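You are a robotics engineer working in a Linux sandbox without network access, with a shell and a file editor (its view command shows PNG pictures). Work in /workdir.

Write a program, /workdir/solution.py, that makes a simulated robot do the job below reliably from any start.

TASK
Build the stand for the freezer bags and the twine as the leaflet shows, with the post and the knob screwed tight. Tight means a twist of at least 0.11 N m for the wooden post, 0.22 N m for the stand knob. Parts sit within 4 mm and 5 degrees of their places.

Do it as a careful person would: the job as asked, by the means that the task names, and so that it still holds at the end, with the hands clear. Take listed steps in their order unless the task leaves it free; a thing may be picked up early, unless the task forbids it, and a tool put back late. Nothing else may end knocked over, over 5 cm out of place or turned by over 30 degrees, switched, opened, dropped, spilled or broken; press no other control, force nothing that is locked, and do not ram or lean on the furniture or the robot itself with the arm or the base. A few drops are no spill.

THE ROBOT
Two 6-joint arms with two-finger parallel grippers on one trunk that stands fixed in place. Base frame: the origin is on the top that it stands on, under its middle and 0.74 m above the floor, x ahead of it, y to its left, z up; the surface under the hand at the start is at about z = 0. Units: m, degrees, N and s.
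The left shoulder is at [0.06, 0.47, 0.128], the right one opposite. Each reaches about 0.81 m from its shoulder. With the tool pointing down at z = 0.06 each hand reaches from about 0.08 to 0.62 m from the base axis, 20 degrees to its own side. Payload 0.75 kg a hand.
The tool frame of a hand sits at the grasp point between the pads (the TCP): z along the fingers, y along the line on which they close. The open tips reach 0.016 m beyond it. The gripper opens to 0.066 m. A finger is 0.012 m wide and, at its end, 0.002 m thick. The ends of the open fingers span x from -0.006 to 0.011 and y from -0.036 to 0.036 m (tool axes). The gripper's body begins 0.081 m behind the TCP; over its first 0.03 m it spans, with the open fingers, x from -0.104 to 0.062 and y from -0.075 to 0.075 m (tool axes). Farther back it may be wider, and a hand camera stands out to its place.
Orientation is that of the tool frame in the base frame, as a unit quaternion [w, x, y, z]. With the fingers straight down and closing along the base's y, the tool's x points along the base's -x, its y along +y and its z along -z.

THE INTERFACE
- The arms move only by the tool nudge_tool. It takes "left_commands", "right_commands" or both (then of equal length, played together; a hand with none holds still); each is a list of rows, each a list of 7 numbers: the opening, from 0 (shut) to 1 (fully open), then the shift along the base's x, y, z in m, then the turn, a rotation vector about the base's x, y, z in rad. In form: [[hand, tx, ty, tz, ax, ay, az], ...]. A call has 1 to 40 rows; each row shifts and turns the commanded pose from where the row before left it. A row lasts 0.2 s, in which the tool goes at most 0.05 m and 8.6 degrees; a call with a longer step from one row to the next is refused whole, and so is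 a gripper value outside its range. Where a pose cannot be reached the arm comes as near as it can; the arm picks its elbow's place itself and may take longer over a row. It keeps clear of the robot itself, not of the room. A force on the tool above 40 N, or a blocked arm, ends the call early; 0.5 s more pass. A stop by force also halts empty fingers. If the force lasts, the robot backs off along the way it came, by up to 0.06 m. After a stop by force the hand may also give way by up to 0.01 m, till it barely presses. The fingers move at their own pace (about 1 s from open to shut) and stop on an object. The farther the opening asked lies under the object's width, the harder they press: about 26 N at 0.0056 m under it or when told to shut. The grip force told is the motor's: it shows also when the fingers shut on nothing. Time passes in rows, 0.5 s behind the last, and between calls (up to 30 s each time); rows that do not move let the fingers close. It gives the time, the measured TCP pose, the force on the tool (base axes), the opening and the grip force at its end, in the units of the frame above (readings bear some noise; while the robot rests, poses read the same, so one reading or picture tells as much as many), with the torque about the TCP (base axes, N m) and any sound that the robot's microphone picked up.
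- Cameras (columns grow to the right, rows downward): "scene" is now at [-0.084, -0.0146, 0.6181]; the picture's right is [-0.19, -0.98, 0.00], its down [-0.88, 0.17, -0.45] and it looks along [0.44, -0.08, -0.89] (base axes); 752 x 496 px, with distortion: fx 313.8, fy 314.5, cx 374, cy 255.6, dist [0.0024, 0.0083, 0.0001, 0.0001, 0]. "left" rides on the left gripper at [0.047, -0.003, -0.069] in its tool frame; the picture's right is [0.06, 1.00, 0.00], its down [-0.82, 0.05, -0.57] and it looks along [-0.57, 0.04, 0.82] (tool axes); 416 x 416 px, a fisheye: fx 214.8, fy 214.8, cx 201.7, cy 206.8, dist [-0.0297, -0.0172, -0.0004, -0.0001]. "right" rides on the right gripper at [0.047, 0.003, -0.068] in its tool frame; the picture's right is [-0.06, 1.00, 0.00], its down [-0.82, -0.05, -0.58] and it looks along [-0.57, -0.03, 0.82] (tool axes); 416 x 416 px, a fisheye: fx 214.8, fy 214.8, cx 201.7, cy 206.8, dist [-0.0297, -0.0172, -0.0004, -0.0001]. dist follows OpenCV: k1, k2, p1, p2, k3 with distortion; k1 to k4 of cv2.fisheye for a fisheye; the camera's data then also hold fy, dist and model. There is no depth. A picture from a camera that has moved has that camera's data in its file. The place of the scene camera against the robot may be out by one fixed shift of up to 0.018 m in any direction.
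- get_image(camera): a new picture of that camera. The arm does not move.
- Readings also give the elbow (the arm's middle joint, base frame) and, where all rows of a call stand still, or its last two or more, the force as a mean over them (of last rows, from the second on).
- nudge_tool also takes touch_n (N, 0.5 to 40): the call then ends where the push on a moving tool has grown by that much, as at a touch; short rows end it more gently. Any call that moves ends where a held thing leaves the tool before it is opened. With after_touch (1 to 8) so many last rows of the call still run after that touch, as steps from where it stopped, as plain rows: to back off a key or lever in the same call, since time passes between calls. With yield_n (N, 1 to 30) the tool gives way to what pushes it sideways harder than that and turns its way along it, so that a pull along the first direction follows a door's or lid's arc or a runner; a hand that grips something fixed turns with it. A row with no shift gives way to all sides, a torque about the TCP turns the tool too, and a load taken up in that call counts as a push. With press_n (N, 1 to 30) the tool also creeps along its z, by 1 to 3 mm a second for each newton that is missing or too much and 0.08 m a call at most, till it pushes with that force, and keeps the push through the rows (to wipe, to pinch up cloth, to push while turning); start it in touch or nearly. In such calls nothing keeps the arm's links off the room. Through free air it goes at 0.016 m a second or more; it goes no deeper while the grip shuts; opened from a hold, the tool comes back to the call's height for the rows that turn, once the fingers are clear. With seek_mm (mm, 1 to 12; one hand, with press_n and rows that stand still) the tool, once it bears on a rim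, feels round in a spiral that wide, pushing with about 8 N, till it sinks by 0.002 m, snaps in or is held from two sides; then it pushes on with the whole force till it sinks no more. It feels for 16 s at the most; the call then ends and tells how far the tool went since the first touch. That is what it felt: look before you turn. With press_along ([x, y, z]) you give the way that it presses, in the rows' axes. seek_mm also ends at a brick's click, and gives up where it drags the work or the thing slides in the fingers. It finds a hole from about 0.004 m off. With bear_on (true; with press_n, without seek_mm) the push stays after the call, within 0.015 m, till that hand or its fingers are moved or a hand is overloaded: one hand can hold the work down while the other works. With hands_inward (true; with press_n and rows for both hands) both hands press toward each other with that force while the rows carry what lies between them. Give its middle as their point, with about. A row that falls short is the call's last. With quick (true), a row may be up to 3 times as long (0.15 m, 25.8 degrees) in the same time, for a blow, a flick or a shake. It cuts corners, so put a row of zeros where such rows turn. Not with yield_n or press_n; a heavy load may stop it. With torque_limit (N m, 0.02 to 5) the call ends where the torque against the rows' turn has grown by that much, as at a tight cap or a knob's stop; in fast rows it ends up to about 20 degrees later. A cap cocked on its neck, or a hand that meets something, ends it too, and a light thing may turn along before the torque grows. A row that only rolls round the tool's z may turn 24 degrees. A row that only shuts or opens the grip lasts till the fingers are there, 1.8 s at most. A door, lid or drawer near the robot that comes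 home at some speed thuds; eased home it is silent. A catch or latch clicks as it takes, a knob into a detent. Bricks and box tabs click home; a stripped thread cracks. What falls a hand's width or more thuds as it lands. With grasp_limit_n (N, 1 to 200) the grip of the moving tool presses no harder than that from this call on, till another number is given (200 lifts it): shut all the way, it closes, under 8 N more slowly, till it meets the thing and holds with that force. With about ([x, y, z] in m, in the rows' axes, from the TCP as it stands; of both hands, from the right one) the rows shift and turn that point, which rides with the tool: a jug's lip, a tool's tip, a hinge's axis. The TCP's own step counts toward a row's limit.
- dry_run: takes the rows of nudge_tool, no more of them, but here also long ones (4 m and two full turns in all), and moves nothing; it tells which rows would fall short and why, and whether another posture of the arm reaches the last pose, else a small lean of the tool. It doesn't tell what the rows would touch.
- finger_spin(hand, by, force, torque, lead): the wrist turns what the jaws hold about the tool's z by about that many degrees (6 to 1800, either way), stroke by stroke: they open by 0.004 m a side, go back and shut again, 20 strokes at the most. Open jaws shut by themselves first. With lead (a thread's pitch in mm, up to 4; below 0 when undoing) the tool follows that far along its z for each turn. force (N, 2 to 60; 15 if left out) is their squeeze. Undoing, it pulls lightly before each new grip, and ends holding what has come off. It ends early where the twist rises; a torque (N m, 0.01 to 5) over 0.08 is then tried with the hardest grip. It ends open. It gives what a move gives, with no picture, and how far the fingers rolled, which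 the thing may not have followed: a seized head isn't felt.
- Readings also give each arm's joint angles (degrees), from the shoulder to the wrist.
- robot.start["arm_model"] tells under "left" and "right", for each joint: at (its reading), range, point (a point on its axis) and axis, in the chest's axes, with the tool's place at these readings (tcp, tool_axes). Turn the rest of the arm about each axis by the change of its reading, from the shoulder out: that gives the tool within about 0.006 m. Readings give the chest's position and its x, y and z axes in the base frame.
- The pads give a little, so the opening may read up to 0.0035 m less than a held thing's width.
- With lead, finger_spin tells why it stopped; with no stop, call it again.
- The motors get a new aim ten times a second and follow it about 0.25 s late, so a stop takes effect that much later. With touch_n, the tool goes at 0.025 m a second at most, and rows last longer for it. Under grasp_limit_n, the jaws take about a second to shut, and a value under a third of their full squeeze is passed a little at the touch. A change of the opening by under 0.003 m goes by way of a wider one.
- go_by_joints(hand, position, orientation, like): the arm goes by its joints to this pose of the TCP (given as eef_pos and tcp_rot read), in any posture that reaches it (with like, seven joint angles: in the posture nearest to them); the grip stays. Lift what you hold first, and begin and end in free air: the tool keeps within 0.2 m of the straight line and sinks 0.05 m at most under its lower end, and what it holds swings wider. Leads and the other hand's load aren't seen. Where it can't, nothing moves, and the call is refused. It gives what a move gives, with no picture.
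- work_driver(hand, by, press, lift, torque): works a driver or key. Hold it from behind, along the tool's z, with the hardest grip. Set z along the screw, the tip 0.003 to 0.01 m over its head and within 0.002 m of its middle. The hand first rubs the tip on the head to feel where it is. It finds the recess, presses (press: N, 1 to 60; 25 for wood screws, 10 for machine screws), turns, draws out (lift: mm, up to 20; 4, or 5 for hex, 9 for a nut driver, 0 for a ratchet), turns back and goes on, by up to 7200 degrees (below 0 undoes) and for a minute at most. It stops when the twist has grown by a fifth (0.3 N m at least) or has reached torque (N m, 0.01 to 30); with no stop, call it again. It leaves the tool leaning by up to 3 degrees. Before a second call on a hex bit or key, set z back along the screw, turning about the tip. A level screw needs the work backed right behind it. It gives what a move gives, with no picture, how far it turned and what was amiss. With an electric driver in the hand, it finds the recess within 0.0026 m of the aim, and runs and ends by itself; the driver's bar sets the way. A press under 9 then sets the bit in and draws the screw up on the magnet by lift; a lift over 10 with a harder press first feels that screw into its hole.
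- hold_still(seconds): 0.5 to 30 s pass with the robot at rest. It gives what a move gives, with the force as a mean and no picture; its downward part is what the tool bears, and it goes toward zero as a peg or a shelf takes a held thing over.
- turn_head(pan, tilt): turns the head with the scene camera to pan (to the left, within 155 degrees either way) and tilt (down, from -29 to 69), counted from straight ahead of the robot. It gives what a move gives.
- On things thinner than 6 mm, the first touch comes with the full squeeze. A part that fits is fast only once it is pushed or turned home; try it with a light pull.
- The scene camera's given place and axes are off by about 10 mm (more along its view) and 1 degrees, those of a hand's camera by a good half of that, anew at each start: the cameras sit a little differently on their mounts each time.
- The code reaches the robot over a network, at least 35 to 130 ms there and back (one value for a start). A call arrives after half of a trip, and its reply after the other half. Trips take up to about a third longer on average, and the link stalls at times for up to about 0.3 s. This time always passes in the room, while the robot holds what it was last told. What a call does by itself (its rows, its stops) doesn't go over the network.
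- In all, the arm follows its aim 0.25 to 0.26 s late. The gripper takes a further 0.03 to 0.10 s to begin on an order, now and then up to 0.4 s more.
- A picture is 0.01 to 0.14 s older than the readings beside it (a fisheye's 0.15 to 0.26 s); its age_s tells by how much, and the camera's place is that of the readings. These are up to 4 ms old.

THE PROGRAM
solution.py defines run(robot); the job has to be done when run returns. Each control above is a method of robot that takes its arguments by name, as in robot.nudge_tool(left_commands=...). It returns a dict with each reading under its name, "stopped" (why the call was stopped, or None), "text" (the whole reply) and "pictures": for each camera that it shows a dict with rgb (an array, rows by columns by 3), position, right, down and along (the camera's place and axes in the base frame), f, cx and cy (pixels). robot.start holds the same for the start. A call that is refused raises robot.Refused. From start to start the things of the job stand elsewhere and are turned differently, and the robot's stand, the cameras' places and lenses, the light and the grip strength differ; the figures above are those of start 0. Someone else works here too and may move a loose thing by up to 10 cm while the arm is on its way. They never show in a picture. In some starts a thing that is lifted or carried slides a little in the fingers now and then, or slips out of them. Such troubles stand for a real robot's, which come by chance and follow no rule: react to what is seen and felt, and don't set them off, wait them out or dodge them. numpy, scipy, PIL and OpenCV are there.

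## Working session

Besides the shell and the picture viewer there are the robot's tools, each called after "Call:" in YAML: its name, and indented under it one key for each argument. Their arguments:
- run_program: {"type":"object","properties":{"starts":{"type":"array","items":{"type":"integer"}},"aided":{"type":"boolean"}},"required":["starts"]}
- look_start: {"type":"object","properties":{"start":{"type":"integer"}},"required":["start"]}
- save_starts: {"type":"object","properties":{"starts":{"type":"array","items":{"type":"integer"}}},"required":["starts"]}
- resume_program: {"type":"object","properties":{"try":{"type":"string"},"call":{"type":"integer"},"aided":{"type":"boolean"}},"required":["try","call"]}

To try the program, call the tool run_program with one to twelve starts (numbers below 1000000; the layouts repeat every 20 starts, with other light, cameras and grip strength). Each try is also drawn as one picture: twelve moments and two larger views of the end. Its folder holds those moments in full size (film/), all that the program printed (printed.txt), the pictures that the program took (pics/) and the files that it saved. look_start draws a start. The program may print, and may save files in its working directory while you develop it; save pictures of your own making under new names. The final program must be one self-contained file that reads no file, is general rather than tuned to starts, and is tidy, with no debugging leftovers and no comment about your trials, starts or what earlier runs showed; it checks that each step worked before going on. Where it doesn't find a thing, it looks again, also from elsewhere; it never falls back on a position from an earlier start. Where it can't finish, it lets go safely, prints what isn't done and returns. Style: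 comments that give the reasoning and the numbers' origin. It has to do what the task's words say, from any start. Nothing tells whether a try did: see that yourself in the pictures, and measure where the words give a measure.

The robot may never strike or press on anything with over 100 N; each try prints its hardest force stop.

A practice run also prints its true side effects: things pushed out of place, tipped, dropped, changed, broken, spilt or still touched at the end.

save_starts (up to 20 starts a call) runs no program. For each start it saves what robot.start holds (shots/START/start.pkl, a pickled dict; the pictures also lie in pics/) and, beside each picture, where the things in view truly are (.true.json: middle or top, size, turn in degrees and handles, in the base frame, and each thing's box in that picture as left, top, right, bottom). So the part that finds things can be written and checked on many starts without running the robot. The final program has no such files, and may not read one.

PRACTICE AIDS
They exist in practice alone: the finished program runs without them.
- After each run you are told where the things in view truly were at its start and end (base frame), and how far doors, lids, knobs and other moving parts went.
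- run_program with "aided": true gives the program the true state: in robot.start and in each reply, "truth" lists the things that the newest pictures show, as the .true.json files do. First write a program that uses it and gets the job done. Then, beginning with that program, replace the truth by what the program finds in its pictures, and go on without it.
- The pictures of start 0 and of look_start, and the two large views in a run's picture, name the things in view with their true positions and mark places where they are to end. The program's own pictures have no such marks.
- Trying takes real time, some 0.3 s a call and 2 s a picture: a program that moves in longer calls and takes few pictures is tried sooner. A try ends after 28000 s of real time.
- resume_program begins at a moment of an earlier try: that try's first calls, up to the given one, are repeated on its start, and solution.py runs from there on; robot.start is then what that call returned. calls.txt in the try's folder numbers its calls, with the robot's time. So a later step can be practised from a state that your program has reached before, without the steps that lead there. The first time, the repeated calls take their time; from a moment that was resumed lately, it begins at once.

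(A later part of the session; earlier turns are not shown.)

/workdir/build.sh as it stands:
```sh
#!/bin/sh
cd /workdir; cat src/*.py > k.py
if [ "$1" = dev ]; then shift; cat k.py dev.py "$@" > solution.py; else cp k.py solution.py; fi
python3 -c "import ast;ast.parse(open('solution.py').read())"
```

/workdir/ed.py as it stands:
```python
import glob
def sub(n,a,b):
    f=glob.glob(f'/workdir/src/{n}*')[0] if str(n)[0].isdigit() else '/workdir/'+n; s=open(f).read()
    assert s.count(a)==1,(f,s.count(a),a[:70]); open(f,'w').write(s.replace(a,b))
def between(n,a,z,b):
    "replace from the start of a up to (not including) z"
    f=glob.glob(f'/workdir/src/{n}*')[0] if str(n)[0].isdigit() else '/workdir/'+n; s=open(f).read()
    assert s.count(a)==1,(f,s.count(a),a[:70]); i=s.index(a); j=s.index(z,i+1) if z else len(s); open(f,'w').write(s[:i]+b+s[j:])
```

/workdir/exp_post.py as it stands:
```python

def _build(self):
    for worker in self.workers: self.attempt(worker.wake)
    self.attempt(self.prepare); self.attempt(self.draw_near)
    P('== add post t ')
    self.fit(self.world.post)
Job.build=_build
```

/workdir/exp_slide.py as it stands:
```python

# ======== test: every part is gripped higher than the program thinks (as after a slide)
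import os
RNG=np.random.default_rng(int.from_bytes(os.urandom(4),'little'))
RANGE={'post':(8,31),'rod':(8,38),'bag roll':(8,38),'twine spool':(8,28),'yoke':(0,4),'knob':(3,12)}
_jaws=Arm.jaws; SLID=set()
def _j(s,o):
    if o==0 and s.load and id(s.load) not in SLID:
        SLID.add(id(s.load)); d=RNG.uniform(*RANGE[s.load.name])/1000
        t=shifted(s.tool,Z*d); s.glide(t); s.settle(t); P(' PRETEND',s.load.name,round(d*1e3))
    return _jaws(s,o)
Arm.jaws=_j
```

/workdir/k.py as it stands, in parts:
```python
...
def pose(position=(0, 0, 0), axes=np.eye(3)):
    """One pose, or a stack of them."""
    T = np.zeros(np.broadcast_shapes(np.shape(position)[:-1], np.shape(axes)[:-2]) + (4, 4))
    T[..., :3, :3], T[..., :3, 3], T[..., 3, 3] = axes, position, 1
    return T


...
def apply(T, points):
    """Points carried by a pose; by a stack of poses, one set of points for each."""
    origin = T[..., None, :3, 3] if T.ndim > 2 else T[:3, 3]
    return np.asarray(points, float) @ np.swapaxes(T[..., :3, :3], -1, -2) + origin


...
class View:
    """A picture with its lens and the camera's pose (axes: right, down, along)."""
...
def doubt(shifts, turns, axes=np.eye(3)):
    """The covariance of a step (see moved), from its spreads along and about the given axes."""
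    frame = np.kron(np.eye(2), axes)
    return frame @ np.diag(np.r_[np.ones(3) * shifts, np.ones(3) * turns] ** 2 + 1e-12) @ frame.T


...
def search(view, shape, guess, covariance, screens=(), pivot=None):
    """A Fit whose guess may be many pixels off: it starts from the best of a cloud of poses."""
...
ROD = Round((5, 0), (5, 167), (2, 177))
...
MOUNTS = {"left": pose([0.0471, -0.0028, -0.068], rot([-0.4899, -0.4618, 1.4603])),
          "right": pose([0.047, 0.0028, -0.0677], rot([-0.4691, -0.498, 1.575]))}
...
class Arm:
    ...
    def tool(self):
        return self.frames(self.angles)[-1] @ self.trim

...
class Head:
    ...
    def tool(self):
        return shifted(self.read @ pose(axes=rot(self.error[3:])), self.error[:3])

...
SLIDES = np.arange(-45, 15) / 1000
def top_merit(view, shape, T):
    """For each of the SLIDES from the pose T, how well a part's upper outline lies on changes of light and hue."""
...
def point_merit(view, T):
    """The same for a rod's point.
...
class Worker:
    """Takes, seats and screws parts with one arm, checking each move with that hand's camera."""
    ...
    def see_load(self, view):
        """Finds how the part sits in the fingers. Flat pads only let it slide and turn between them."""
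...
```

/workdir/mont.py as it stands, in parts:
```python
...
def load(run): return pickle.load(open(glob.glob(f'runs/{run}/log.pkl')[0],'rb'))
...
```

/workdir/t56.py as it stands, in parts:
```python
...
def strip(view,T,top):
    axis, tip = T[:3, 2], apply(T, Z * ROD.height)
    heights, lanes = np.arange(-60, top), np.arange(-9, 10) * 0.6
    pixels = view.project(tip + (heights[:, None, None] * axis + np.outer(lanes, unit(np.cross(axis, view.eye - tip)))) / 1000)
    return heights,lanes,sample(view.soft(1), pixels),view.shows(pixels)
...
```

Call:
run_program:
  starts: [276,277,278,279,280,281,282,283,284,285,286,287]
  aided: true

```text
start 276: the program ran to its end; ended at 180 s after 125 calls; force stops 0; side effects: none; picture: runs/054_start276/film.png
truly, at the start (base frame, m): marble base middle [0.231, -0.021, 0.02], turned -144.0 degrees; pointed rod middle [0.323, 0.29, 0.093], turned -86.0 degrees; pointed rod middle [0.327, 0.236, 0.093], turned -86.0 degrees; freezer bag roll middle [0.281, -0.203, 0.07], turned -102.0 degrees; twine spool middle [0.373, -0.226, 0.05], turned -39.0 degrees; wooden yoke middle [0.205, -0.289, 0.021], turned -84.0 degrees; wooden post middle [0.332, 0.177, 0.085], turned 94.0 degrees; stand knob middle [0.327, 0.398, 0.012], turned -45.0 degrees; post tray middle [0.288, 0.229, 0.017], turned -86.0 degrees; bag stand leaflet middle [0.532, -0.108, 0.133], turned -92.0 degrees; refill tray middle [0.255, -0.284, 0.01], turned -84.0 degrees
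truly, at the end (base frame, m): marble base middle [0.166, -0.056, 0.02], turned -143.0 degrees; pointed rod middle [0.323, 0.29, 0.093], turned -86.0 degrees; pointed rod middle [0.327, 0.236, 0.093], turned -86.0 degrees; freezer bag roll middle [0.281, -0.203, 0.07], turned -102.0 degrees; twine spool middle [0.373, -0.226, 0.05], turned -39.0 degrees; wooden yoke middle [0.205, -0.289, 0.021], turned -84.0 degrees; wooden post middle [0.166, -0.056, 0.112], turned -32.0 degrees; stand knob middle [0.327, 0.398, 0.012], turned -45.0 degrees; refill tray middle [0.255, -0.284, 0.01], turned -84.0 degrees; post tray middle [0.288, 0.229, 0.017], turned -86.0 degrees; blue dish cloth middle [0.19, -0.748, 0.019], its own corners [[0.285, -0.809, 0.004], [0.238, -0.717, 0.002], [0.153, -0.657, 0.001], [0.148, -0.858, 0.002]], 26% lying open
[125] Not fitted: post, rod, rod, bag roll, twine spool, yoke, knob

start 277: the program ran to its end; ended at 166 s after 119 calls; force stops 0; side effects: none; picture: runs/054_start277/film.png
truly, at the start (base frame, m): marble base middle [0.286, 0.041, 0.02], turned 27.0 degrees; pointed rod middle [0.35, 0.365, 0.093], turned -85.0 degrees; pointed rod middle [0.354, 0.311, 0.093], turned -85.0 degrees; freezer bag roll middle [0.376, -0.376, 0.065], turned 72.0 degrees; twine spool middle [0.16, -0.127, 0.05], turned 14.0 degrees; wooden yoke middle [0.273, -0.207, 0.021], turned -87.0 degrees; wooden post middle [0.36, 0.251, 0.085], turned 95.0 degrees; stand knob middle [0.178, 0.22, 0.012], turned 106.0 degrees; post tray middle [0.315, 0.303, 0.017], turned -85.0 degrees; blue dish cloth middle [0.24, -0.698, 0.019], its own corners [[0.335, -0.759, 0.004], [0.288, -0.667, 0.002], [0.203, -0.607,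 0.001], [0.198, -0.808, 0.002]], 26% lying open; refill tray middle [0.323, -0.204, 0.01], turned -87.0 degrees; bag stand leaflet middle [0.566, 0.102, 0.133], turned -97.0 degrees
truly, at the end (base frame, m): marble base middle [0.286, 0.041, 0.02], turned 27.0 degrees; pointed rod middle [0.35, 0.365, 0.093], turned -85.0 degrees; pointed rod middle [0.354, 0.311, 0.093], turned -85.0 degrees; freezer bag roll middle [0.376, -0.376, 0.065], turned 72.0 degrees; twine spool middle [0.16, -0.127, 0.05], turned 14.0 degrees; wooden yoke middle [0.273, -0.207, 0.021], turned -87.0 degrees; wooden post middle [0.286, 0.041, 0.112], turned 91.0 degrees; stand knob middle [0.178, 0.22, 0.012], turned 106.0 degrees; post tray middle [0.315, 0.303, 0.017], turned -85.0 degrees; refill tray middle [0.323, -0.204, 0.01], turned -87.0 degrees; blue dish cloth middle [0.24, -0.698, 0.019], its own corners [[0.335, -0.759, 0.004], [0.288, -0.667, 0.002], [0.203, -0.607, 0.001], [0.198, -0.808, 0.002]], 26% lying open
[119] Not fitted: post, rod, rod, bag roll, twine spool, yoke, knob

start 278: the program ran to its end; ended at 216 s after 160 calls; force stops 0; side effects: none; picture: runs/054_start278/film.png
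truly, at the start (base frame, m): marble base middle [0.322, -0.071, 0.02], turned -80.0 degrees; pointed rod middle [0.377, 0.264, 0.093], turned -80.0 degrees; pointed rod middle [0.386, 0.21, 0.093], turned -80.0 degrees; freezer bag roll middle [0.433, -0.408, 0.065], turned 82.0 degrees; twine spool middle [0.152, -0.13, 0.05], turned 137.0 degrees; wooden yoke middle [0.267, -0.361, 0.021], turned -96.0 degrees; wooden post middle [0.396, 0.151, 0.085], turned 100.0 degrees; stand knob middle [0.153, -0.018, 0.012], turned -176.0 degrees; post tray middle [0.347, 0.2, 0.017], turned -80.0 degrees; bag stand leaflet middle [0.584, -0.164, 0.133], turned -86.0 degrees; refill tray middle [0.316, -0.366, 0.01], turned -96.0 degrees
truly, at the end (base frame, m): marble base middle [0.232, -0.038, 0.02], turned -70.0 degrees; pointed rod middle [0.377, 0.264, 0.093], turned -80.0 degrees; pointed rod middle [0.386, 0.21, 0.093], turned -80.0 degrees; freezer bag roll middle [0.433, -0.408, 0.065], turned 82.0 degrees; twine spool middle [0.152, -0.13, 0.05], turned 137.0 degrees; wooden yoke middle [0.267, -0.361, 0.021], turned -96.0 degrees; wooden post middle [0.232, -0.038, 0.112], turned 89.0 degrees; stand knob middle [0.151, -0.018, 0.012], turned -173.0 degrees; refill tray middle [0.316, -0.366, 0.01], turned -96.0 degrees; post tray middle [0.347, 0.2, 0.017], turned -80.0 degrees; bag stand leaflet middle [0.584, -0.164, 0.133], turned -86.0 degrees
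[160] Not fitted: post, rod, rod, bag roll, twine spool, yoke, knob

start 279: the program ran to its end; ended at 174 s after 124 calls; force stops 0; side effects: none; picture: runs/054_start279/film.png
truly, at the start (base frame, m): marble base middle [0.218, -0.001, 0.02], turned -159.0 degrees; pointed rod middle [0.302, 0.285, 0.093], turned -77.0 degrees; pointed rod middle [0.314, 0.232, 0.093], turned -77.0 degrees; freezer bag roll middle [0.276, -0.155, 0.065], turned 59.0 degrees; twine spool middle [0.127, -0.189, 0.05], turned -3.0 degrees; wooden yoke middle [0.211, -0.307, 0.021], turned -93.0 degrees; wooden post middle [0.328, 0.174, 0.085], turned 103.0 degrees; stand knob middle [0.284, 0.394, 0.012], turned 89.0 degrees; bag stand leaflet middle [0.505, -0.02, 0.133], turned -91.0 degrees; post tray middle [0.276, 0.219, 0.017], turned -77.0 degrees; refill tray middle [0.261, -0.31, 0.01], turned -93.0 degrees
truly, at the end (base frame, m): marble base middle [0.218, -0.001, 0.02], turned -159.0 degrees; pointed rod middle [0.302, 0.285, 0.093], turned -77.0 degrees; pointed rod middle [0.314, 0.232, 0.093], turned -77.0 degrees; freezer bag roll middle [0.276, -0.155, 0.065], turned 59.0 degrees; twine spool middle [0.127, -0.189, 0.05], turned -3.0 degrees; wooden yoke middle [0.211, -0.307, 0.021], turned -93.0 degrees; wooden post middle [0.218, -0.001, 0.112], turned 79.0 degrees; stand knob middle [0.284, 0.394, 0.012], turned 89.0 degrees; refill tray middle [0.261, -0.31, 0.01], turned -93.0 degrees; post tray middle [0.276, 0.219, 0.017], turned -77.0 degrees; blue dish cloth middle [0.19, -0.748, 0.019], its own corners [[0.285, -0.809, 0.004], [0.238, -0.717, 0.002], [0.153, -0.657, 0.001], [0.148, -0.858, 0.002]], 26% lying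 open
[124] Not fitted: post, rod, rod, bag roll, twine spool, yoke, knob

start 280: the program ran to its end; ended at 174 s after 123 calls; force stops 0; side effects: none; picture: runs/054_start280/film.png
truly, at the start (base frame, m): marble base middle [0.208, -0.012, 0.02], turned -177.0 degrees; pointed rod middle [0.341, 0.272, 0.093], turned -80.0 degrees; pointed rod middle [0.351, 0.219, 0.093], turned -80.0 degrees; freezer bag roll middle [0.209, -0.163, 0.065], turned -21.0 degrees; twine spool middle [0.383, -0.13, 0.05], turned -17.0 degrees; wooden yoke middle [0.272, -0.363, 0.021], turned -96.0 degrees; wooden post middle [0.362, 0.16, 0.085], turned 100.0 degrees; stand knob middle [0.438, -0.03, 0.012], turned 102.0 degrees; post tray middle [0.312, 0.208, 0.017], turned -80.0 degrees; bag stand leaflet middle [0.591, -0.084, 0.133], turned -91.0 degrees; refill tray middle [0.322, -0.368, 0.01], turned -96.0 degrees
truly, at the end (base frame, m): marble base middle [0.208, -0.012, 0.02], turned -177.0 degrees; pointed rod middle [0.341, 0.272, 0.093], turned -80.0 degrees; pointed rod middle [0.351, 0.219, 0.093], turned -80.0 degrees; freezer bag roll middle [0.209, -0.163, 0.065], turned -21.0 degrees; twine spool middle [0.383, -0.13, 0.05], turned -17.0 degrees; wooden yoke middle [0.272, -0.363, 0.021], turned -96.0 degrees; wooden post middle [0.208, -0.012, 0.112], turned -16.0 degrees; stand knob middle [0.438, -0.03, 0.012], turned 102.0 degrees; refill tray middle [0.322, -0.368, 0.01], turned -96.0 degrees; post tray middle [0.312, 0.208, 0.017], turned -80.0 degrees
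[123] Not fitted: post, rod, rod, bag roll, twine spool, yoke, knob

start 281: the program ran to its end; ended at 181 s after 130 calls; force stops 0; side effects: none; picture: runs/054_start281/film.png
truly, at the start (base frame, m): marble base middle [0.386, -0.028, 0.02], turned -138.0 degrees; pointed rod middle [0.395, 0.341, 0.093], turned -78.0 degrees; pointed rod middle [0.406, 0.288, 0.093], turned -78.0 degrees; freezer bag roll middle [0.423, -0.258, 0.069], turned -129.0 degrees; twine spool middle [0.22, -0.242, 0.05], turned 8.0 degrees; wooden yoke middle [0.337, -0.272, 0.021], turned -89.0 degrees; wooden post middle [0.418, 0.229, 0.085], turned 102.0 degrees; stand knob middle [0.216, 0.055, 0.012], turned -177.0 degrees; post tray middle [0.368, 0.276, 0.017], turned -78.0 degrees; refill tray middle [0.387, -0.271, 0.01], turned -89.0 degrees; bag stand leaflet middle [0.628, 0.029, 0.133], turned -89.0 degrees
truly, at the end (base frame, m): marble base middle [0.298, -0.037, 0.02], turned -144.0 degrees; pointed rod middle [0.395, 0.341, 0.093], turned -78.0 degrees; pointed rod middle [0.406, 0.288, 0.093], turned -78.0 degrees; freezer bag roll middle [0.423, -0.258, 0.069], turned -129.0 degrees; twine spool middle [0.22, -0.242, 0.05], turned 8.0 degrees; wooden yoke middle [0.337, -0.272, 0.021], turned -89.0 degrees; wooden post middle [0.418, 0.229, 0.085], turned 102.0 degrees; stand knob middle [0.216, 0.055, 0.012], turned -177.0 degrees; post tray middle [0.368, 0.276, 0.017], turned -78.0 degrees; refill tray middle [0.387, -0.271, 0.01], turned -89.0 degrees; blue dish cloth middle [0.29, -0.748, 0.019], its own corners [[0.385, -0.809, 0.004], [0.338, -0.717, 0.002], [0.253, -0.657, 0.001], [0.248, -0.858, 0.002]], 26%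 lying open
[126] Given up, since the left arm stopped: stopped in row 1 (left hand): the held thing left the tool; the commanded pose is now the measured one
[130] Not fitted: post, rod, rod, bag roll, twine spool, yoke, knob

start 282: the program ran to its end; ended at 176 s after 125 calls; force stops 0; side effects: none; picture: runs/054_start282/film.png
truly, at the start (base frame, m): marble base middle [0.189, -0.057, 0.02], turned 39.0 degrees; pointed rod middle [0.461, 0.344, 0.093], turned -99.0 degrees; pointed rod middle [0.453, 0.29, 0.093], turned -99.0 degrees; freezer bag roll middle [0.509, -0.337, 0.065], turned -100.0 degrees; twine spool middle [0.457, -0.165, 0.05], turned -24.0 degrees; wooden yoke middle [0.305, -0.295, 0.021], turned -90.0 degrees; wooden post middle [0.443, 0.231, 0.085], turned 81.0 degrees; stand knob middle [0.477, 0.087, 0.012], turned -170.0 degrees; post tray middle [0.413, 0.293, 0.017], turned -99.0 degrees; refill tray middle [0.355, -0.295, 0.01], turned -90.0 degrees; bag stand leaflet middle [0.644, 0.006, 0.133], turned -88.0 degrees
truly, at the end (base frame, m): marble base middle [0.189, -0.057, 0.02], turned 39.0 degrees; pointed rod middle [0.461, 0.344, 0.093], turned -99.0 degrees; pointed rod middle [0.453, 0.29, 0.093], turned -99.0 degrees; freezer bag roll middle [0.509, -0.337, 0.065], turned -100.0 degrees; twine spool middle [0.457, -0.165, 0.05], turned -24.0 degrees; wooden yoke middle [0.305, -0.295, 0.021], turned -90.0 degrees; wooden post middle [0.189, -0.057, 0.112], turned -16.0 degrees; stand knob middle [0.477, 0.087, 0.012], turned -170.0 degrees; refill tray middle [0.355, -0.295, 0.01], turned -90.0 degrees; post tray middle [0.413, 0.293, 0.017], turned -99.0 degrees; blue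 dish cloth middle [0.29, -0.748, 0.019], its own corners [[0.385, -0.808, 0.004], [0.338, -0.716, 0.002], [0.253, -0.657, 0.001], [0.249, -0.858, 0.002]], 26% lying open
[125] Not fitted: post, rod, rod, bag roll, twine spool, yoke, knob

start 283: the program ran to its end; ended at 183 s after 127 calls; force stops 0; side effects: none; picture: runs/054_start283/film.png
truly, at the start (base frame, m): marble base middle [0.267, 0.013, 0.02], turned -67.0 degrees; pointed rod middle [0.338, 0.4, 0.093], turned -76.0 degrees; pointed rod middle [0.352, 0.347, 0.093], turned -76.0 degrees; freezer bag roll middle [0.418, -0.075, 0.065], turned -156.0 degrees; twine spool middle [0.109, -0.29, 0.05], turned -11.0 degrees; wooden yoke middle [0.284, -0.284, 0.021], turned -93.0 degrees; wooden post middle [0.366, 0.289, 0.085], turned 104.0 degrees; stand knob middle [0.425, 0.104, 0.012], turned 61.0 degrees; post tray middle [0.314, 0.334, 0.017], turned -76.0 degrees; bag stand leaflet middle [0.575, 0.018, 0.133], turned -89.0 degrees; refill tray middle [0.334, -0.286, 0.01], turned -93.0 degrees
truly, at the end (base frame, m): marble base middle [0.267, 0.013, 0.02], turned -67.0 degrees; pointed rod middle [0.338, 0.4, 0.093], turned -76.0 degrees; pointed rod middle [0.352, 0.347, 0.093], turned -76.0 degrees; freezer bag roll middle [0.418, -0.075, 0.065], turned -156.0 degrees; twine spool middle [0.109, -0.29, 0.05], turned -11.0 degrees; wooden yoke middle [0.284, -0.284, 0.021], turned -93.0 degrees; wooden post middle [0.267, 0.013, 0.112], turned 142.0 degrees; stand knob middle [0.425, 0.104, 0.012], turned 61.0 degrees; post tray middle [0.314, 0.334, 0.017], turned -76.0 degrees; refill tray middle [0.334, -0.286, 0.01], turned -93.0 degrees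; blue dish cloth middle [0.24, -0.698, 0.019], its own corners [[0.335, -0.759, 0.004], [0.288, -0.667, 0.002], [0.203, -0.607, 0.001], [0.198, -0.808, 0.002]], 26% lying open
[127] Not fitted: post, rod, rod, bag roll, twine spool, yoke, knob

start 284: the program ran to its end; ended at 212 s after 159 calls; force stops 0; side effects: none; picture: runs/054_start284/film.png
truly, at the start (base frame, m): marble base middle [0.297, -0.087, 0.02], turned -92.0 degrees; pointed rod middle [0.335, 0.308, 0.093], turned -80.0 degrees; pointed rod middle [0.345, 0.255, 0.093], turned -80.0 degrees; freezer bag roll middle [0.178, 0.046, 0.065], turned -14.0 degrees; twine spool middle [0.404, -0.219, 0.05], turned -146.0 degrees; wooden yoke middle [0.256, -0.387, 0.021], turned -95.0 degrees; wooden post middle [0.356, 0.196, 0.085], turned 100.0 degrees; stand knob middle [0.44, -0.098, 0.012], turned -145.0 degrees; post tray middle [0.306, 0.244, 0.017], turned -80.0 degrees; bag stand leaflet middle [0.591, -0.034, 0.133], turned -92.0 degrees; refill tray middle [0.305, -0.391, 0.01], turned -95.0 degrees
truly, at the end (base frame, m): marble base middle [0.29, -0.045, 0.02], turned -90.0 degrees; pointed rod middle [0.335, 0.308, 0.093], turned -80.0 degrees; pointed rod middle [0.345, 0.255, 0.093], turned -80.0 degrees; freezer bag roll middle [0.178, 0.046, 0.065], turned -14.0 degrees; twine spool middle [0.404, -0.219, 0.05], turned -146.0 degrees; wooden yoke middle [0.256, -0.387, 0.021], turned -95.0 degrees; wooden post middle [0.29, -0.045, 0.112], turned -5.0 degrees; stand knob middle [0.44, -0.098, 0.012], turned -145.0 degrees; refill tray middle [0.305, -0.391, 0.01], turned -95.0 degrees; post tray middle [0.306, 0.244, 0.017], turned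 -80.0 degrees
[159] Not fitted: post, rod, rod, bag roll, twine spool, yoke, knob

start 285: the program ran to its end; ended at 179 s after 125 calls; force stops 0; side effects: none; picture: runs/054_start285/film.png
truly, at the start (base frame, m): marble base middle [0.341, -0.045, 0.02], turned -143.0 degrees; pointed rod middle [0.376, 0.25, 0.093], turned -98.0 degrees; pointed rod middle [0.369, 0.197, 0.093], turned -98.0 degrees; freezer bag roll middle [0.184, -0.376, 0.065], turned 141.0 degrees; twine spool middle [0.379, -0.205, 0.05], turned 31.0 degrees; wooden yoke middle [0.285, -0.398, 0.021], turned -81.0 degrees; wooden post middle [0.361, 0.137, 0.085], turned 82.0 degrees; stand knob middle [0.294, 0.136, 0.016], turned 127.0 degrees; post tray middle [0.329, 0.198, 0.017], turned -98.0 degrees; bag stand leaflet middle [0.585, -0.095, 0.133], turned -87.0 degrees; refill tray middle [0.334, -0.39, 0.01], turned -81.0 degrees
truly, at the end (base frame, m): marble base middle [0.341, -0.045, 0.02], turned -143.0 degrees; pointed rod middle [0.376, 0.25, 0.093], turned -98.0 degrees; pointed rod middle [0.369, 0.197, 0.093], turned -98.0 degrees; freezer bag roll middle [0.184, -0.376, 0.065], turned 141.0 degrees; twine spool middle [0.379, -0.205, 0.05], turned 31.0 degrees; wooden yoke middle [0.285, -0.398, 0.021], turned -81.0 degrees; wooden post middle [0.341, -0.044, 0.112], turned 0.0 degrees; stand knob middle [0.294, 0.136, 0.016], turned 127.0 degrees; refill tray middle [0.334, -0.39, 0.01], turned -81.0 degrees; post tray middle [0.329, 0.198, 0.017], turned -98.0 degrees
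[125] Not fitted: post, rod, rod, bag roll, twine spool, yoke, knob

start 286: the program ran to its end; ended at 174 s after 122 calls; force stops 0; side effects: none; picture: runs/054_start286/film.png
truly, at the start (base frame, m): marble base middle [0.169, 0.029, 0.02], turned 75.0 degrees; pointed rod middle [0.236, 0.328, 0.093], turned -95.0 degrees; pointed rod middle [0.231, 0.274, 0.093], turned -95.0 degrees; freezer bag roll middle [-0.073, -0.171, 0.065], turned -53.0 degrees; twine spool middle [0.237, -0.259, 0.054], turned -8.0 degrees; wooden yoke middle [0.138, -0.236, 0.021], turned -93.0 degrees; wooden post middle [0.225, 0.215, 0.085], turned 85.0 degrees; stand knob middle [0.369, 0.447, 0.012], turned 179.0 degrees; bag stand leaflet middle [0.422, -0.019, 0.133], turned -86.0 degrees; post tray middle [0.19, 0.274, 0.017], turned -95.0 degrees; refill tray middle [0.188, -0.239, 0.01], turned -93.0 degrees
truly, at the end (base frame, m): marble base middle [0.169, 0.029, 0.02], turned 75.0 degrees; pointed rod middle [0.236, 0.328, 0.093], turned -95.0 degrees; pointed rod middle [0.231, 0.274, 0.093], turned -95.0 degrees; freezer bag roll middle [-0.073, -0.171, 0.065], turned -53.0 degrees; twine spool middle [0.237, -0.259, 0.054], turned -8.0 degrees; wooden yoke middle [0.138, -0.236, 0.021], turned -93.0 degrees; wooden post middle [0.169, 0.029, 0.112], turned 70.0 degrees; stand knob middle [0.369, 0.447, 0.012], turned 179.0 degrees; post tray middle [0.19, 0.274, 0.017], turned -95.0 degrees; refill tray middle [0.188, -0.239, 0.01], turned -93.0 degrees; blue dish cloth middle [0.09, -0.698, 0.019], its own corners [[0.185, -0.759, 0.004], [0.138, -0.667, 0.002], [0.053, -0.607, 0.001], [0.049, -0.808, 0.002]], 26% lying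 open
[122] Not fitted: post, rod, rod, bag roll, twine spool, yoke, knob

start 287: the program ran to its end; ended at 161 s after 119 calls; force stops 0; side effects: none; picture: runs/054_start287/film.png
truly, at the start (base frame, m): marble base middle [0.277, 0.049, 0.02], turned -174.0 degrees; pointed rod middle [0.295, 0.313, 0.093], turned -90.0 degrees; pointed rod middle [0.295, 0.259, 0.093], turned -90.0 degrees; freezer bag roll middle [0.234, -0.074, 0.065], turned 22.0 degrees; twine spool middle [0.392, -0.375, 0.05], turned 43.0 degrees; wooden yoke middle [0.198, -0.273, 0.021], turned -91.0 degrees; wooden post middle [0.295, 0.199, 0.085], turned 90.0 degrees; stand knob middle [0.389, 0.364, 0.012], turned -20.0 degrees; bag stand leaflet middle [0.531, -0.101, 0.133], turned -89.0 degrees; post tray middle [0.255, 0.255, 0.017], turned -90.0 degrees; refill tray middle [0.248, -0.273, 0.01], turned -91.0 degrees
truly, at the end (base frame, m): marble base middle [0.277, 0.049, 0.02], turned -174.0 degrees; pointed rod middle [0.295, 0.313, 0.093], turned -90.0 degrees; pointed rod middle [0.295, 0.259, 0.093], turned -90.0 degrees; freezer bag roll middle [0.234, -0.074, 0.065], turned 22.0 degrees; twine spool middle [0.392, -0.375, 0.05], turned 43.0 degrees; wooden yoke middle [0.198, -0.273, 0.021], turned -91.0 degrees; wooden post middle [0.277, 0.049, 0.112], turned 95.0 degrees; stand knob middle [0.389, 0.364, 0.012], turned -20.0 degrees; post tray middle [0.255, 0.255, 0.017], turned -90.0 degrees; refill tray middle [0.248, -0.273, 0.01], turned -91.0 degrees; blue dish cloth middle [0.19, -0.748, 0.019], its own corners [[0.285, -0.809, 0.004], [0.238, -0.716, 0.002], [0.153, -0.657, 0.001], [0.149, -0.858, 0.002]],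 26% lying open
[119] Not fitted: post, rod, rod, bag roll, twine spool, yoke, knob
```

```bash
cd /workdir; cat > t86.py <<'EOF'
# per pretended slide: z errors of the successive looks
import re,glob,sys
for f in sorted(glob.glob(f'runs/{sys.argv[1]}_start*/out.txt')):
    o=''
    for l in open(f):
        if m:=re.search(r'plan seating \S+ (\w).*grasp \(\S+ \S+ (\S+)\) lean (\S+)',l): pl=m.groups()
        if m:=re.search(r'\[(\d+)\]  PRETEND (.*)',l): o+=f'\n{f[14:17]} [{m.group(1)}] {m.group(2)} {" ".join(pl)}:'
        if m:=re.search(r' load (\S+?):\S+ w (\S+).*err\(\S+ \S+ (\S+)\) tilt(\d+)',l): o+=f' {m.group(3)}({m.group(1)[1:]},t{m.group(4)})'
        if l.startswith(('Trying','Given','CRASH')): o+=' !'+l.strip()[19:70]+'!'
    print(o[1:])
EOF
python t86.py 054
```

```text
276 [70] post 14 l 122.0 17: -1.9(.86,t0) 0.5(.95,t1) -0.6(.92,t0) -0.4(.93,t0)
277 [70] post 15 l 122.0 0: -2.0(.91,t0) -0.9(.92,t1) -0.7(.95,t0) -1.2(.90,t0)
278 [115] post 10 l 122.0 17: -1.8(.76,t0) -2.3(.81,t1) -1.1(.89,t0) -0.5(.82,t0)
279 [73] post 21 l 122.0 0: -2.6(.93,t0) -1.9(.90,t0) -1.7(.81,t0) -2.0(.87,t1)
280 [72] post 9 l 122.0 17: -2.0(.82,t0) -2.3(.83,t0) -2.4(.85,t1) -1.4(.82,t0)
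281 [116] post 29 l 122.0 17: ! left arm stopped: stopped in row 1 (left hand): th!
282 [72] post 23 l 122.0 17: -1.5(.87,t0) -1.3(.92,t0) -1.8(.87,t0) -1.0(.90,t0)
283 [73] post 29 l 122.0 0: -0.9(.93,t0) -2.0(.90,t1) -2.9(.90,t0) -2.0(.93,t1) -2.6(.88,t0) -2.1(.90,t0) -1.8(.92,t0)
284 [113] post 31 l 122.0 32: -2.2(.85,t0) -0.8(.86,t1) -2.2(.91,t1) -1.1(.88,t1)
285 [74] post 13 l 122.0 32: -10.2(.69,t1) -0.6(.96,t2) -1.0(.90,t1) -0.4(.90,t0)
286 [73] post 21 l 122.0 0: -2.9(.93,t0) -2.0(.99,t0) -2.3(.95,t0) -1.6(.91,t0)
287 [73] post 27 l 122.0 0: -2.0(.88,t0) -2.0(.94,t2) -1.9(.98,t0) -2.2(.89,t0)
```

```bash
cd /workdir && python - <<'EOF'
from ed import *
between(70,"        T = arm.tool @ arm.taken\n","        slid = fits[1].support",'''        T, last = arm.tool @ arm.taken, (inv(arm.taken) @ arm.grip)[2, 3]
        merits = point_merit(view, T) if part.shape is ROD else top_merit(view, part.shape, T)
        # In doubt it has stayed where it was last seen.
        likely = arm.taken @ pose(Z * SLIDES[np.argmax(merits + 0.15 * np.exp(-((SLIDES - last) / 0.0035) ** 2))])
        if part.shape is ROD:
            # The rest of it melts into the ground that it mirrors.
            arm.grip = likely
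            return
        fits = [search(view, part.shape, arm.tool @ grip, pivot=arm.tool[:3, 3],
                       covariance=doubt([slide, 0.0005, slide], [0.01, 15 * slide, 0.01], arm.tool[:3, :3]))
                for grip, slide in ((likely, 0.001), (arm.grip, 0.008))]
''')
EOF
./build.sh dev exp_slide.py
cat > t87.py <<'EOF'
# replay see_load over logged sequences: t87.py run from to
from dv import *
import k,types,re
NS=types.SimpleNamespace
def seqs(run):
    L={l['tag']:l for l in load(run)}; out=[]
    for line in open(f'runs/{run}/out.txt'):
        if ' plan ' in line: out.append([])
        if m:=re.search(r'\[(\d+)\]  load .*err\(\S+ \S+ (\S+)\) tilt(\d+)',line):
            l=L[f'c{m.group(1)}']
            if len(l['fits'])>1 and l['fits'][0]['shape']==l['fits'][1]['shape'] and l['fits'][0]['shape']: out[-1].append((l,float(m.group(2))))
    return [s for s in out if s]
for run in sys.argv[1:]:
    for s in seqs(run):
        name=s[0][0]['fits'][0]['shape'][0]; shape=getattr(k,name); arm=NS(load=NS(shape=shape,name=name),grip=None); r=[]
        for l,ez in s:
            a,b=l['fits'][:2]; f=b if b['support']>a['support']+.15 else a
            v=View(l['pic']); v.pose=a['view']; v.blind=a['blind'].astype(np.float32)
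            arm.tool=pose(a['pivot'],(a['view']@inv(MOUNTS[l['cam']]))[:3,:3])
            if arm.grip is None: arm.grip=arm.taken=inv(arm.tool)@b['guess']
            try: Worker.see_load(NS(arm=arm,holds=lambda w:True),v)
            except Trouble: r.append('T'); continue
            mid=Z*shape.height/2; r.append(f"{ez:.0f}>{ez+(apply(arm.tool@arm.grip,mid)-apply(f['pose'],mid))[2]*1e3:.0f}")
        print(run,name,' '.join(r))
EOF
python t87.py 053_start262 054_start285 045_start200 031_start26 042_start26
```

```text
053_start262 POST -17>-17 -15>2 -16>0 -18>0
054_start285 POST -10>-10 -1>-1 -1>-1 -0>-0
045_start200 POST -2>-1 -3>-3 -3>-2 -3>-2Traceback (most recent call last):
  File "/workdir/t87.py", line 15, in <module>
    name=s[0][0]['fits'][0]['shape'][0]; shape=getattr(k,name); arm=NS(load=NS(shape=shape,name=name),grip=None); r=[]
                                               ~~~~~~~^^^^^^^^
AttributeError: module 'k' has no attribute 'ROD_POINT'
```

Call:
run_program:
  starts: [288,289,290,291,292,293]
  aided: true

```text
start 288: the program ran to its end; ended at 1057 s after 920 calls; force stops 0; side effects: none; picture: runs/055_start288/film.png
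truly, at the start (base frame, m): marble base middle [0.201, 0.042, 0.02], turned -60.0 degrees; pointed rod middle [0.345, 0.363, 0.093], turned -90.0 degrees; pointed rod middle [0.345, 0.309, 0.093], turned -90.0 degrees; freezer bag roll middle [0.355, -0.382, 0.065], turned -29.0 degrees; twine spool middle [0.419, -0.066, 0.05], turned -98.0 degrees; wooden yoke middle [0.273, -0.235, 0.021], turned -86.0 degrees; wooden post middle [0.345, 0.249, 0.085], turned 90.0 degrees; stand knob middle [0.442, 0.276, 0.012], turned -13.0 degrees; post tray middle [0.305, 0.305, 0.017], turned -90.0 degrees; refill tray middle [0.323, -0.231, 0.01], turned -86.0 degrees; bag stand leaflet middle [0.594, -0.007, 0.133], turned -91.0 degrees
truly, at the end (base frame, m): marble base middle [0.2, 0.043, 0.02], turned -61.0 degrees; pointed rod middle [0.168, 0.098, 0.095], turned -151.0 degrees; pointed rod middle [0.231, -0.013, 0.095], turned -136.0 degrees; freezer bag roll middle [0.231, -0.015, 0.091], turned 31.0 degrees; twine spool middle [0.168, 0.098, 0.076], turned -129.0 degrees; wooden yoke middle [0.2, 0.042, 0.171], turned 119.0 degrees; wooden post middle [0.2, 0.043, 0.107], turned 88.0 degrees; stand knob middle [0.2, 0.043, 0.188], turned -106.0 degrees; post tray middle [0.305, 0.305, 0.017], turned -90.0 degrees; refill tray middle [0.323, -0.231, 0.01], turned -86.0 degrees; blue dish cloth middle [0.24, -0.698, 0.019], its own corners [[0.335, -0.759, 0.004], [0.288, -0.667, 0.002], [0.203, -0.607, 0.001], [0.198, -0.808, 0.002]], 26% lying open
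[920] The stand is built.

start 289: the program ran to its end; ended at 1176 s after 1016 calls; force stops 0; side effects: none; picture: runs/055_start289/film.png
truly, at the start (base frame, m): marble base middle [0.291, -0.061, 0.02], turned -93.0 degrees; pointed rod middle [0.398, 0.277, 0.093], turned -116.0 degrees; pointed rod middle [0.374, 0.229, 0.093], turned -116.0 degrees; freezer bag roll middle [0.437, -0.485, 0.065], turned 118.0 degrees; twine spool middle [0.392, -0.161, 0.05], turned 4.0 degrees; wooden yoke middle [0.271, -0.366, 0.021], turned -90.0 degrees; wooden post middle [0.348, 0.175, 0.085], turned 64.0 degrees; stand knob middle [0.196, -0.024, 0.012], turned -81.0 degrees; post tray middle [0.337, 0.243, 0.017], turned -116.0 degrees; bag stand leaflet middle [0.567, -0.132, 0.133], turned -94.0 degrees; refill tray middle [0.321, -0.366, 0.01], turned -90.0 degrees
truly, at the end (base frame, m): marble base middle [0.298, -0.037, 0.02], turned -93.0 degrees; pointed rod middle [0.301, 0.027, 0.095], turned -147.0 degrees; pointed rod middle [0.295, -0.101, 0.095], turned -163.0 degrees; freezer bag roll middle [0.295, -0.1, 0.091], turned 177.0 degrees; twine spool middle [0.303, 0.027, 0.076], turned -120.0 degrees; wooden yoke middle [0.297, -0.037, 0.171], turned -93.0 degrees; wooden post middle [0.298, -0.037, 0.107], turned 0.0 degrees; stand knob middle [0.298, -0.037, 0.188], turned -135.0 degrees; refill tray middle [0.321, -0.366, 0.01], turned -90.0 degrees; post tray middle [0.337, 0.243, 0.017], turned -116.0 degrees; bag stand leaflet middle [0.567, -0.132, 0.133], turned -94.0 degrees
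[1016] The stand is built.

start 290: the program ran to its end; ended at 1046 s after 897 calls; force stops 0; side effects: none; picture: runs/055_start290/film.png
truly, at the start (base frame, m): marble base middle [0.164, 0.023, 0.02], turned 80.0 degrees; pointed rod middle [0.392, 0.382, 0.093], turned -85.0 degrees; pointed rod middle [0.397, 0.328, 0.093], turned -85.0 degrees; freezer bag roll middle [0.178, -0.16, 0.065], turned -168.0 degrees; twine spool middle [0.282, -0.438, 0.05], turned -81.0 degrees; wooden yoke middle [0.255, -0.245, 0.021], turned -90.0 degrees; wooden post middle [0.402, 0.268, 0.085], turned 95.0 degrees; stand knob middle [0.201, 0.293, 0.012], turned -87.0 degrees; bag stand leaflet middle [0.548, -0.029, 0.133], turned -99.0 degrees; post tray middle [0.357, 0.32, 0.017], turned -85.0 degrees; refill tray middle [0.305, -0.245, 0.01], turned -90.0 degrees
truly, at the end (base frame, m): marble base middle [0.163, 0.023, 0.02], turned 79.0 degrees; pointed rod middle [0.175, 0.086, 0.095], turned -146.0 degrees; pointed rod middle [0.15, -0.039, 0.095], turned -110.0 degrees; freezer bag roll middle [0.174, 0.088, 0.091], turned -162.0 degrees; twine spool middle [0.151, -0.038, 0.076], turned -121.0 degrees; wooden yoke middle [0.162, 0.024, 0.171], turned -101.0 degrees; wooden post middle [0.163, 0.023, 0.107], turned 60.0 degrees; stand knob middle [0.163, 0.023, 0.188], turned -129.0 degrees; post tray middle [0.357, 0.32, 0.017], turned -85.0 degrees; refill tray middle [0.305, -0.245, 0.01], turned -90.0 degrees; blue dish cloth middle [0.24, -0.698, 0.019], its own corners [[0.335, -0.759, 0.004], [0.288, -0.667, 0.002], [0.203, -0.607, 0.001], [0.198, -0.808, 0.002]], 26% lying open
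[511] Trying again, since the bag roll does not sit right
[897] The stand is built.

start 291: the program ran to its end; ended at 1089 s after 965 calls; force stops 0; side effects: none; picture: runs/055_start291/film.png
truly, at the start (base frame, m): marble base middle [0.206, 0.061, 0.02], turned 133.0 degrees; pointed rod middle [0.378, 0.384, 0.093], turned -105.0 degrees; pointed rod middle [0.364, 0.332, 0.093], turned -105.0 degrees; freezer bag roll middle [0.445, -0.245, 0.065], turned -134.0 degrees; twine spool middle [0.156, -0.176, 0.05], turned 127.0 degrees; wooden yoke middle [0.255, -0.245, 0.021], turned -90.0 degrees; wooden post middle [0.349, 0.274, 0.085], turned 75.0 degrees; stand knob middle [0.427, 0.038, 0.012], turned 53.0 degrees; post tray middle [0.324, 0.338, 0.017], turned -105.0 degrees; refill tray middle [0.305, -0.245, 0.01], turned -90.0 degrees; blue dish cloth middle [0.24, -0.698, 0.019], its own corners [[0.335, -0.759, 0.004], [0.288, -0.667, 0.002], [0.203, -0.607, 0.001], [0.198, -0.808, 0.002]], 26% lying open
truly, at the end (base frame, m): marble base middle [0.205, 0.061, 0.02], turned 133.0 degrees; pointed rod middle [0.162, 0.108, 0.095], turned -167.0 degrees; pointed rod middle [0.249, 0.014, 0.095], turned -97.0 degrees; freezer bag roll middle [0.249, 0.012, 0.091], turned -92.0 degrees; twine spool middle [0.162, 0.109, 0.076], turned 126.0 degrees; wooden yoke middle [0.206, 0.061, 0.171], turned 133.0 degrees; wooden post middle [0.205, 0.061, 0.107], turned 21.0 degrees; stand knob middle [0.205, 0.061, 0.188], turned -39.0 degrees; post tray middle [0.324, 0.338, 0.017], turned -105.0 degrees; refill tray middle [0.305, -0.245, 0.01], turned -90.0 degrees; blue dish cloth middle [0.24, -0.698, 0.019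], its own corners [[0.335, -0.759, 0.004], [0.288, -0.667, 0.002], [0.203, -0.607, 0.001], [0.198, -0.808, 0.002]], 26% lying open
[965] The stand is built.

start 292: the program ran to its end; ended at 1108 s after 971 calls; force stops 0; side effects: none; picture: runs/055_start292/film.png
truly, at the start (base frame, m): marble base middle [0.221, 0.044, 0.02], turned 15.0 degrees; pointed rod middle [0.396, 0.3, 0.093], turned -126.0 degrees; pointed rod middle [0.363, 0.257, 0.093], turned -126.0 degrees; freezer bag roll middle [0.392, 0.072, 0.065], turned 23.0 degrees; twine spool middle [0.381, -0.158, 0.05], turned -38.0 degrees; wooden yoke middle [0.273, -0.338, 0.021], turned -72.0 degrees; wooden post middle [0.328, 0.208, 0.085], turned 54.0 degrees; stand knob middle [0.253, 0.259, 0.016], turned 157.0 degrees; post tray middle [0.329, 0.277, 0.017], turned -126.0 degrees; bag stand leaflet middle [0.594, 0.059, 0.133], turned -89.0 degrees; refill tray middle [0.32, -0.323, 0.01], turned -72.0 degrees
truly, at the end (base frame, m): marble base middle [0.221, 0.044, 0.02], turned 14.0 degrees; pointed rod middle [0.282, 0.06, 0.095], turned -158.0 degrees; pointed rod middle [0.159, 0.028, 0.095], turned 129.0 degrees; freezer bag roll middle [0.282, 0.06, 0.091], turned -39.0 degrees; twine spool middle [0.158, 0.028, 0.076], turned -8.0 degrees; wooden yoke middle [0.22, 0.044, 0.171], turned 14.0 degrees; wooden post middle [0.221, 0.044, 0.107], turned 68.0 degrees; stand knob middle [0.221, 0.044, 0.188], turned -145.0 degrees; refill tray middle [0.32, -0.323, 0.01], turned -72.0 degrees; post tray middle [0.329, 0.277, 0.017], turned -126.0 degrees; blue dish cloth middle [0.24, -0.748, 0.019], its own corners [[0.335, -0.809, 0.004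], [0.288, -0.717, 0.002], [0.203, -0.657, 0.001], [0.198, -0.858, 0.002]], 26% lying open
[971] The stand is built.

start 293: the program ran to its end; ended at 1238 s after 1001 calls; force stops 0; side effects: none; picture: runs/055_start293/film.png
truly, at the start (base frame, m): marble base middle [0.261, 0.011, 0.02], turned 53.0 degrees; pointed rod middle [0.297, 0.312, 0.093], turned -92.0 degrees; pointed rod middle [0.294, 0.259, 0.093], turned -92.0 degrees; freezer bag roll middle [0.366, -0.157, 0.065], turned -16.0 degrees; twine spool middle [0.377, -0.271, 0.05], turned 98.0 degrees; wooden yoke middle [0.205, -0.295, 0.021], turned -90.0 degrees; wooden post middle [0.292, 0.199, 0.085], turned 88.0 degrees; stand knob middle [0.391, 0.274, 0.012], turned 101.0 degrees; post tray middle [0.254, 0.256, 0.017], turned -92.0 degrees; bag stand leaflet middle [0.519, 0.009, 0.133], turned -93.0 degrees; refill tray middle [0.255, -0.295, 0.01], turned -90.0 degrees
truly, at the end (base frame, m): marble base middle [0.261, 0.011, 0.02], turned 53.0 degrees; pointed rod middle [0.3, 0.062, 0.095], turned -113.0 degrees; pointed rod middle [0.222, -0.04, 0.095], turned -160.0 degrees; freezer bag roll middle [0.3, 0.062, 0.091], turned -134.0 degrees; twine spool middle [0.222, -0.04, 0.076], turned 130.0 degrees; wooden yoke middle [0.26, 0.011, 0.171], turned 52.0 degrees; wooden post middle [0.261, 0.011, 0.107], turned -10.0 degrees; stand knob middle [0.261, 0.011, 0.188], turned 79.0 degrees; refill tray middle [0.255, -0.295, 0.01], turned -90.0 degrees; post tray middle [0.254, 0.256, 0.017], turned -92.0 degrees; blue dish cloth middle [0.19, -0.748, 0.019], its own corners [[0.285, -0.809, 0.004], [0.238, -0.716, 0.002], [0.153, -0.657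, 0.001], [0.149, -0.858, 0.002]], 26% lying open
[465] Trying again, since the left arm stopped: stopped in row 7 (left hand): the held thing left the tool; the commanded pose is now the measured one
[608] Trying again, since the right arm stopped: stopped in row 2 (right hand): the held thing left the tool; the commanded pose is now the measured one
[1001] The stand is built.
```

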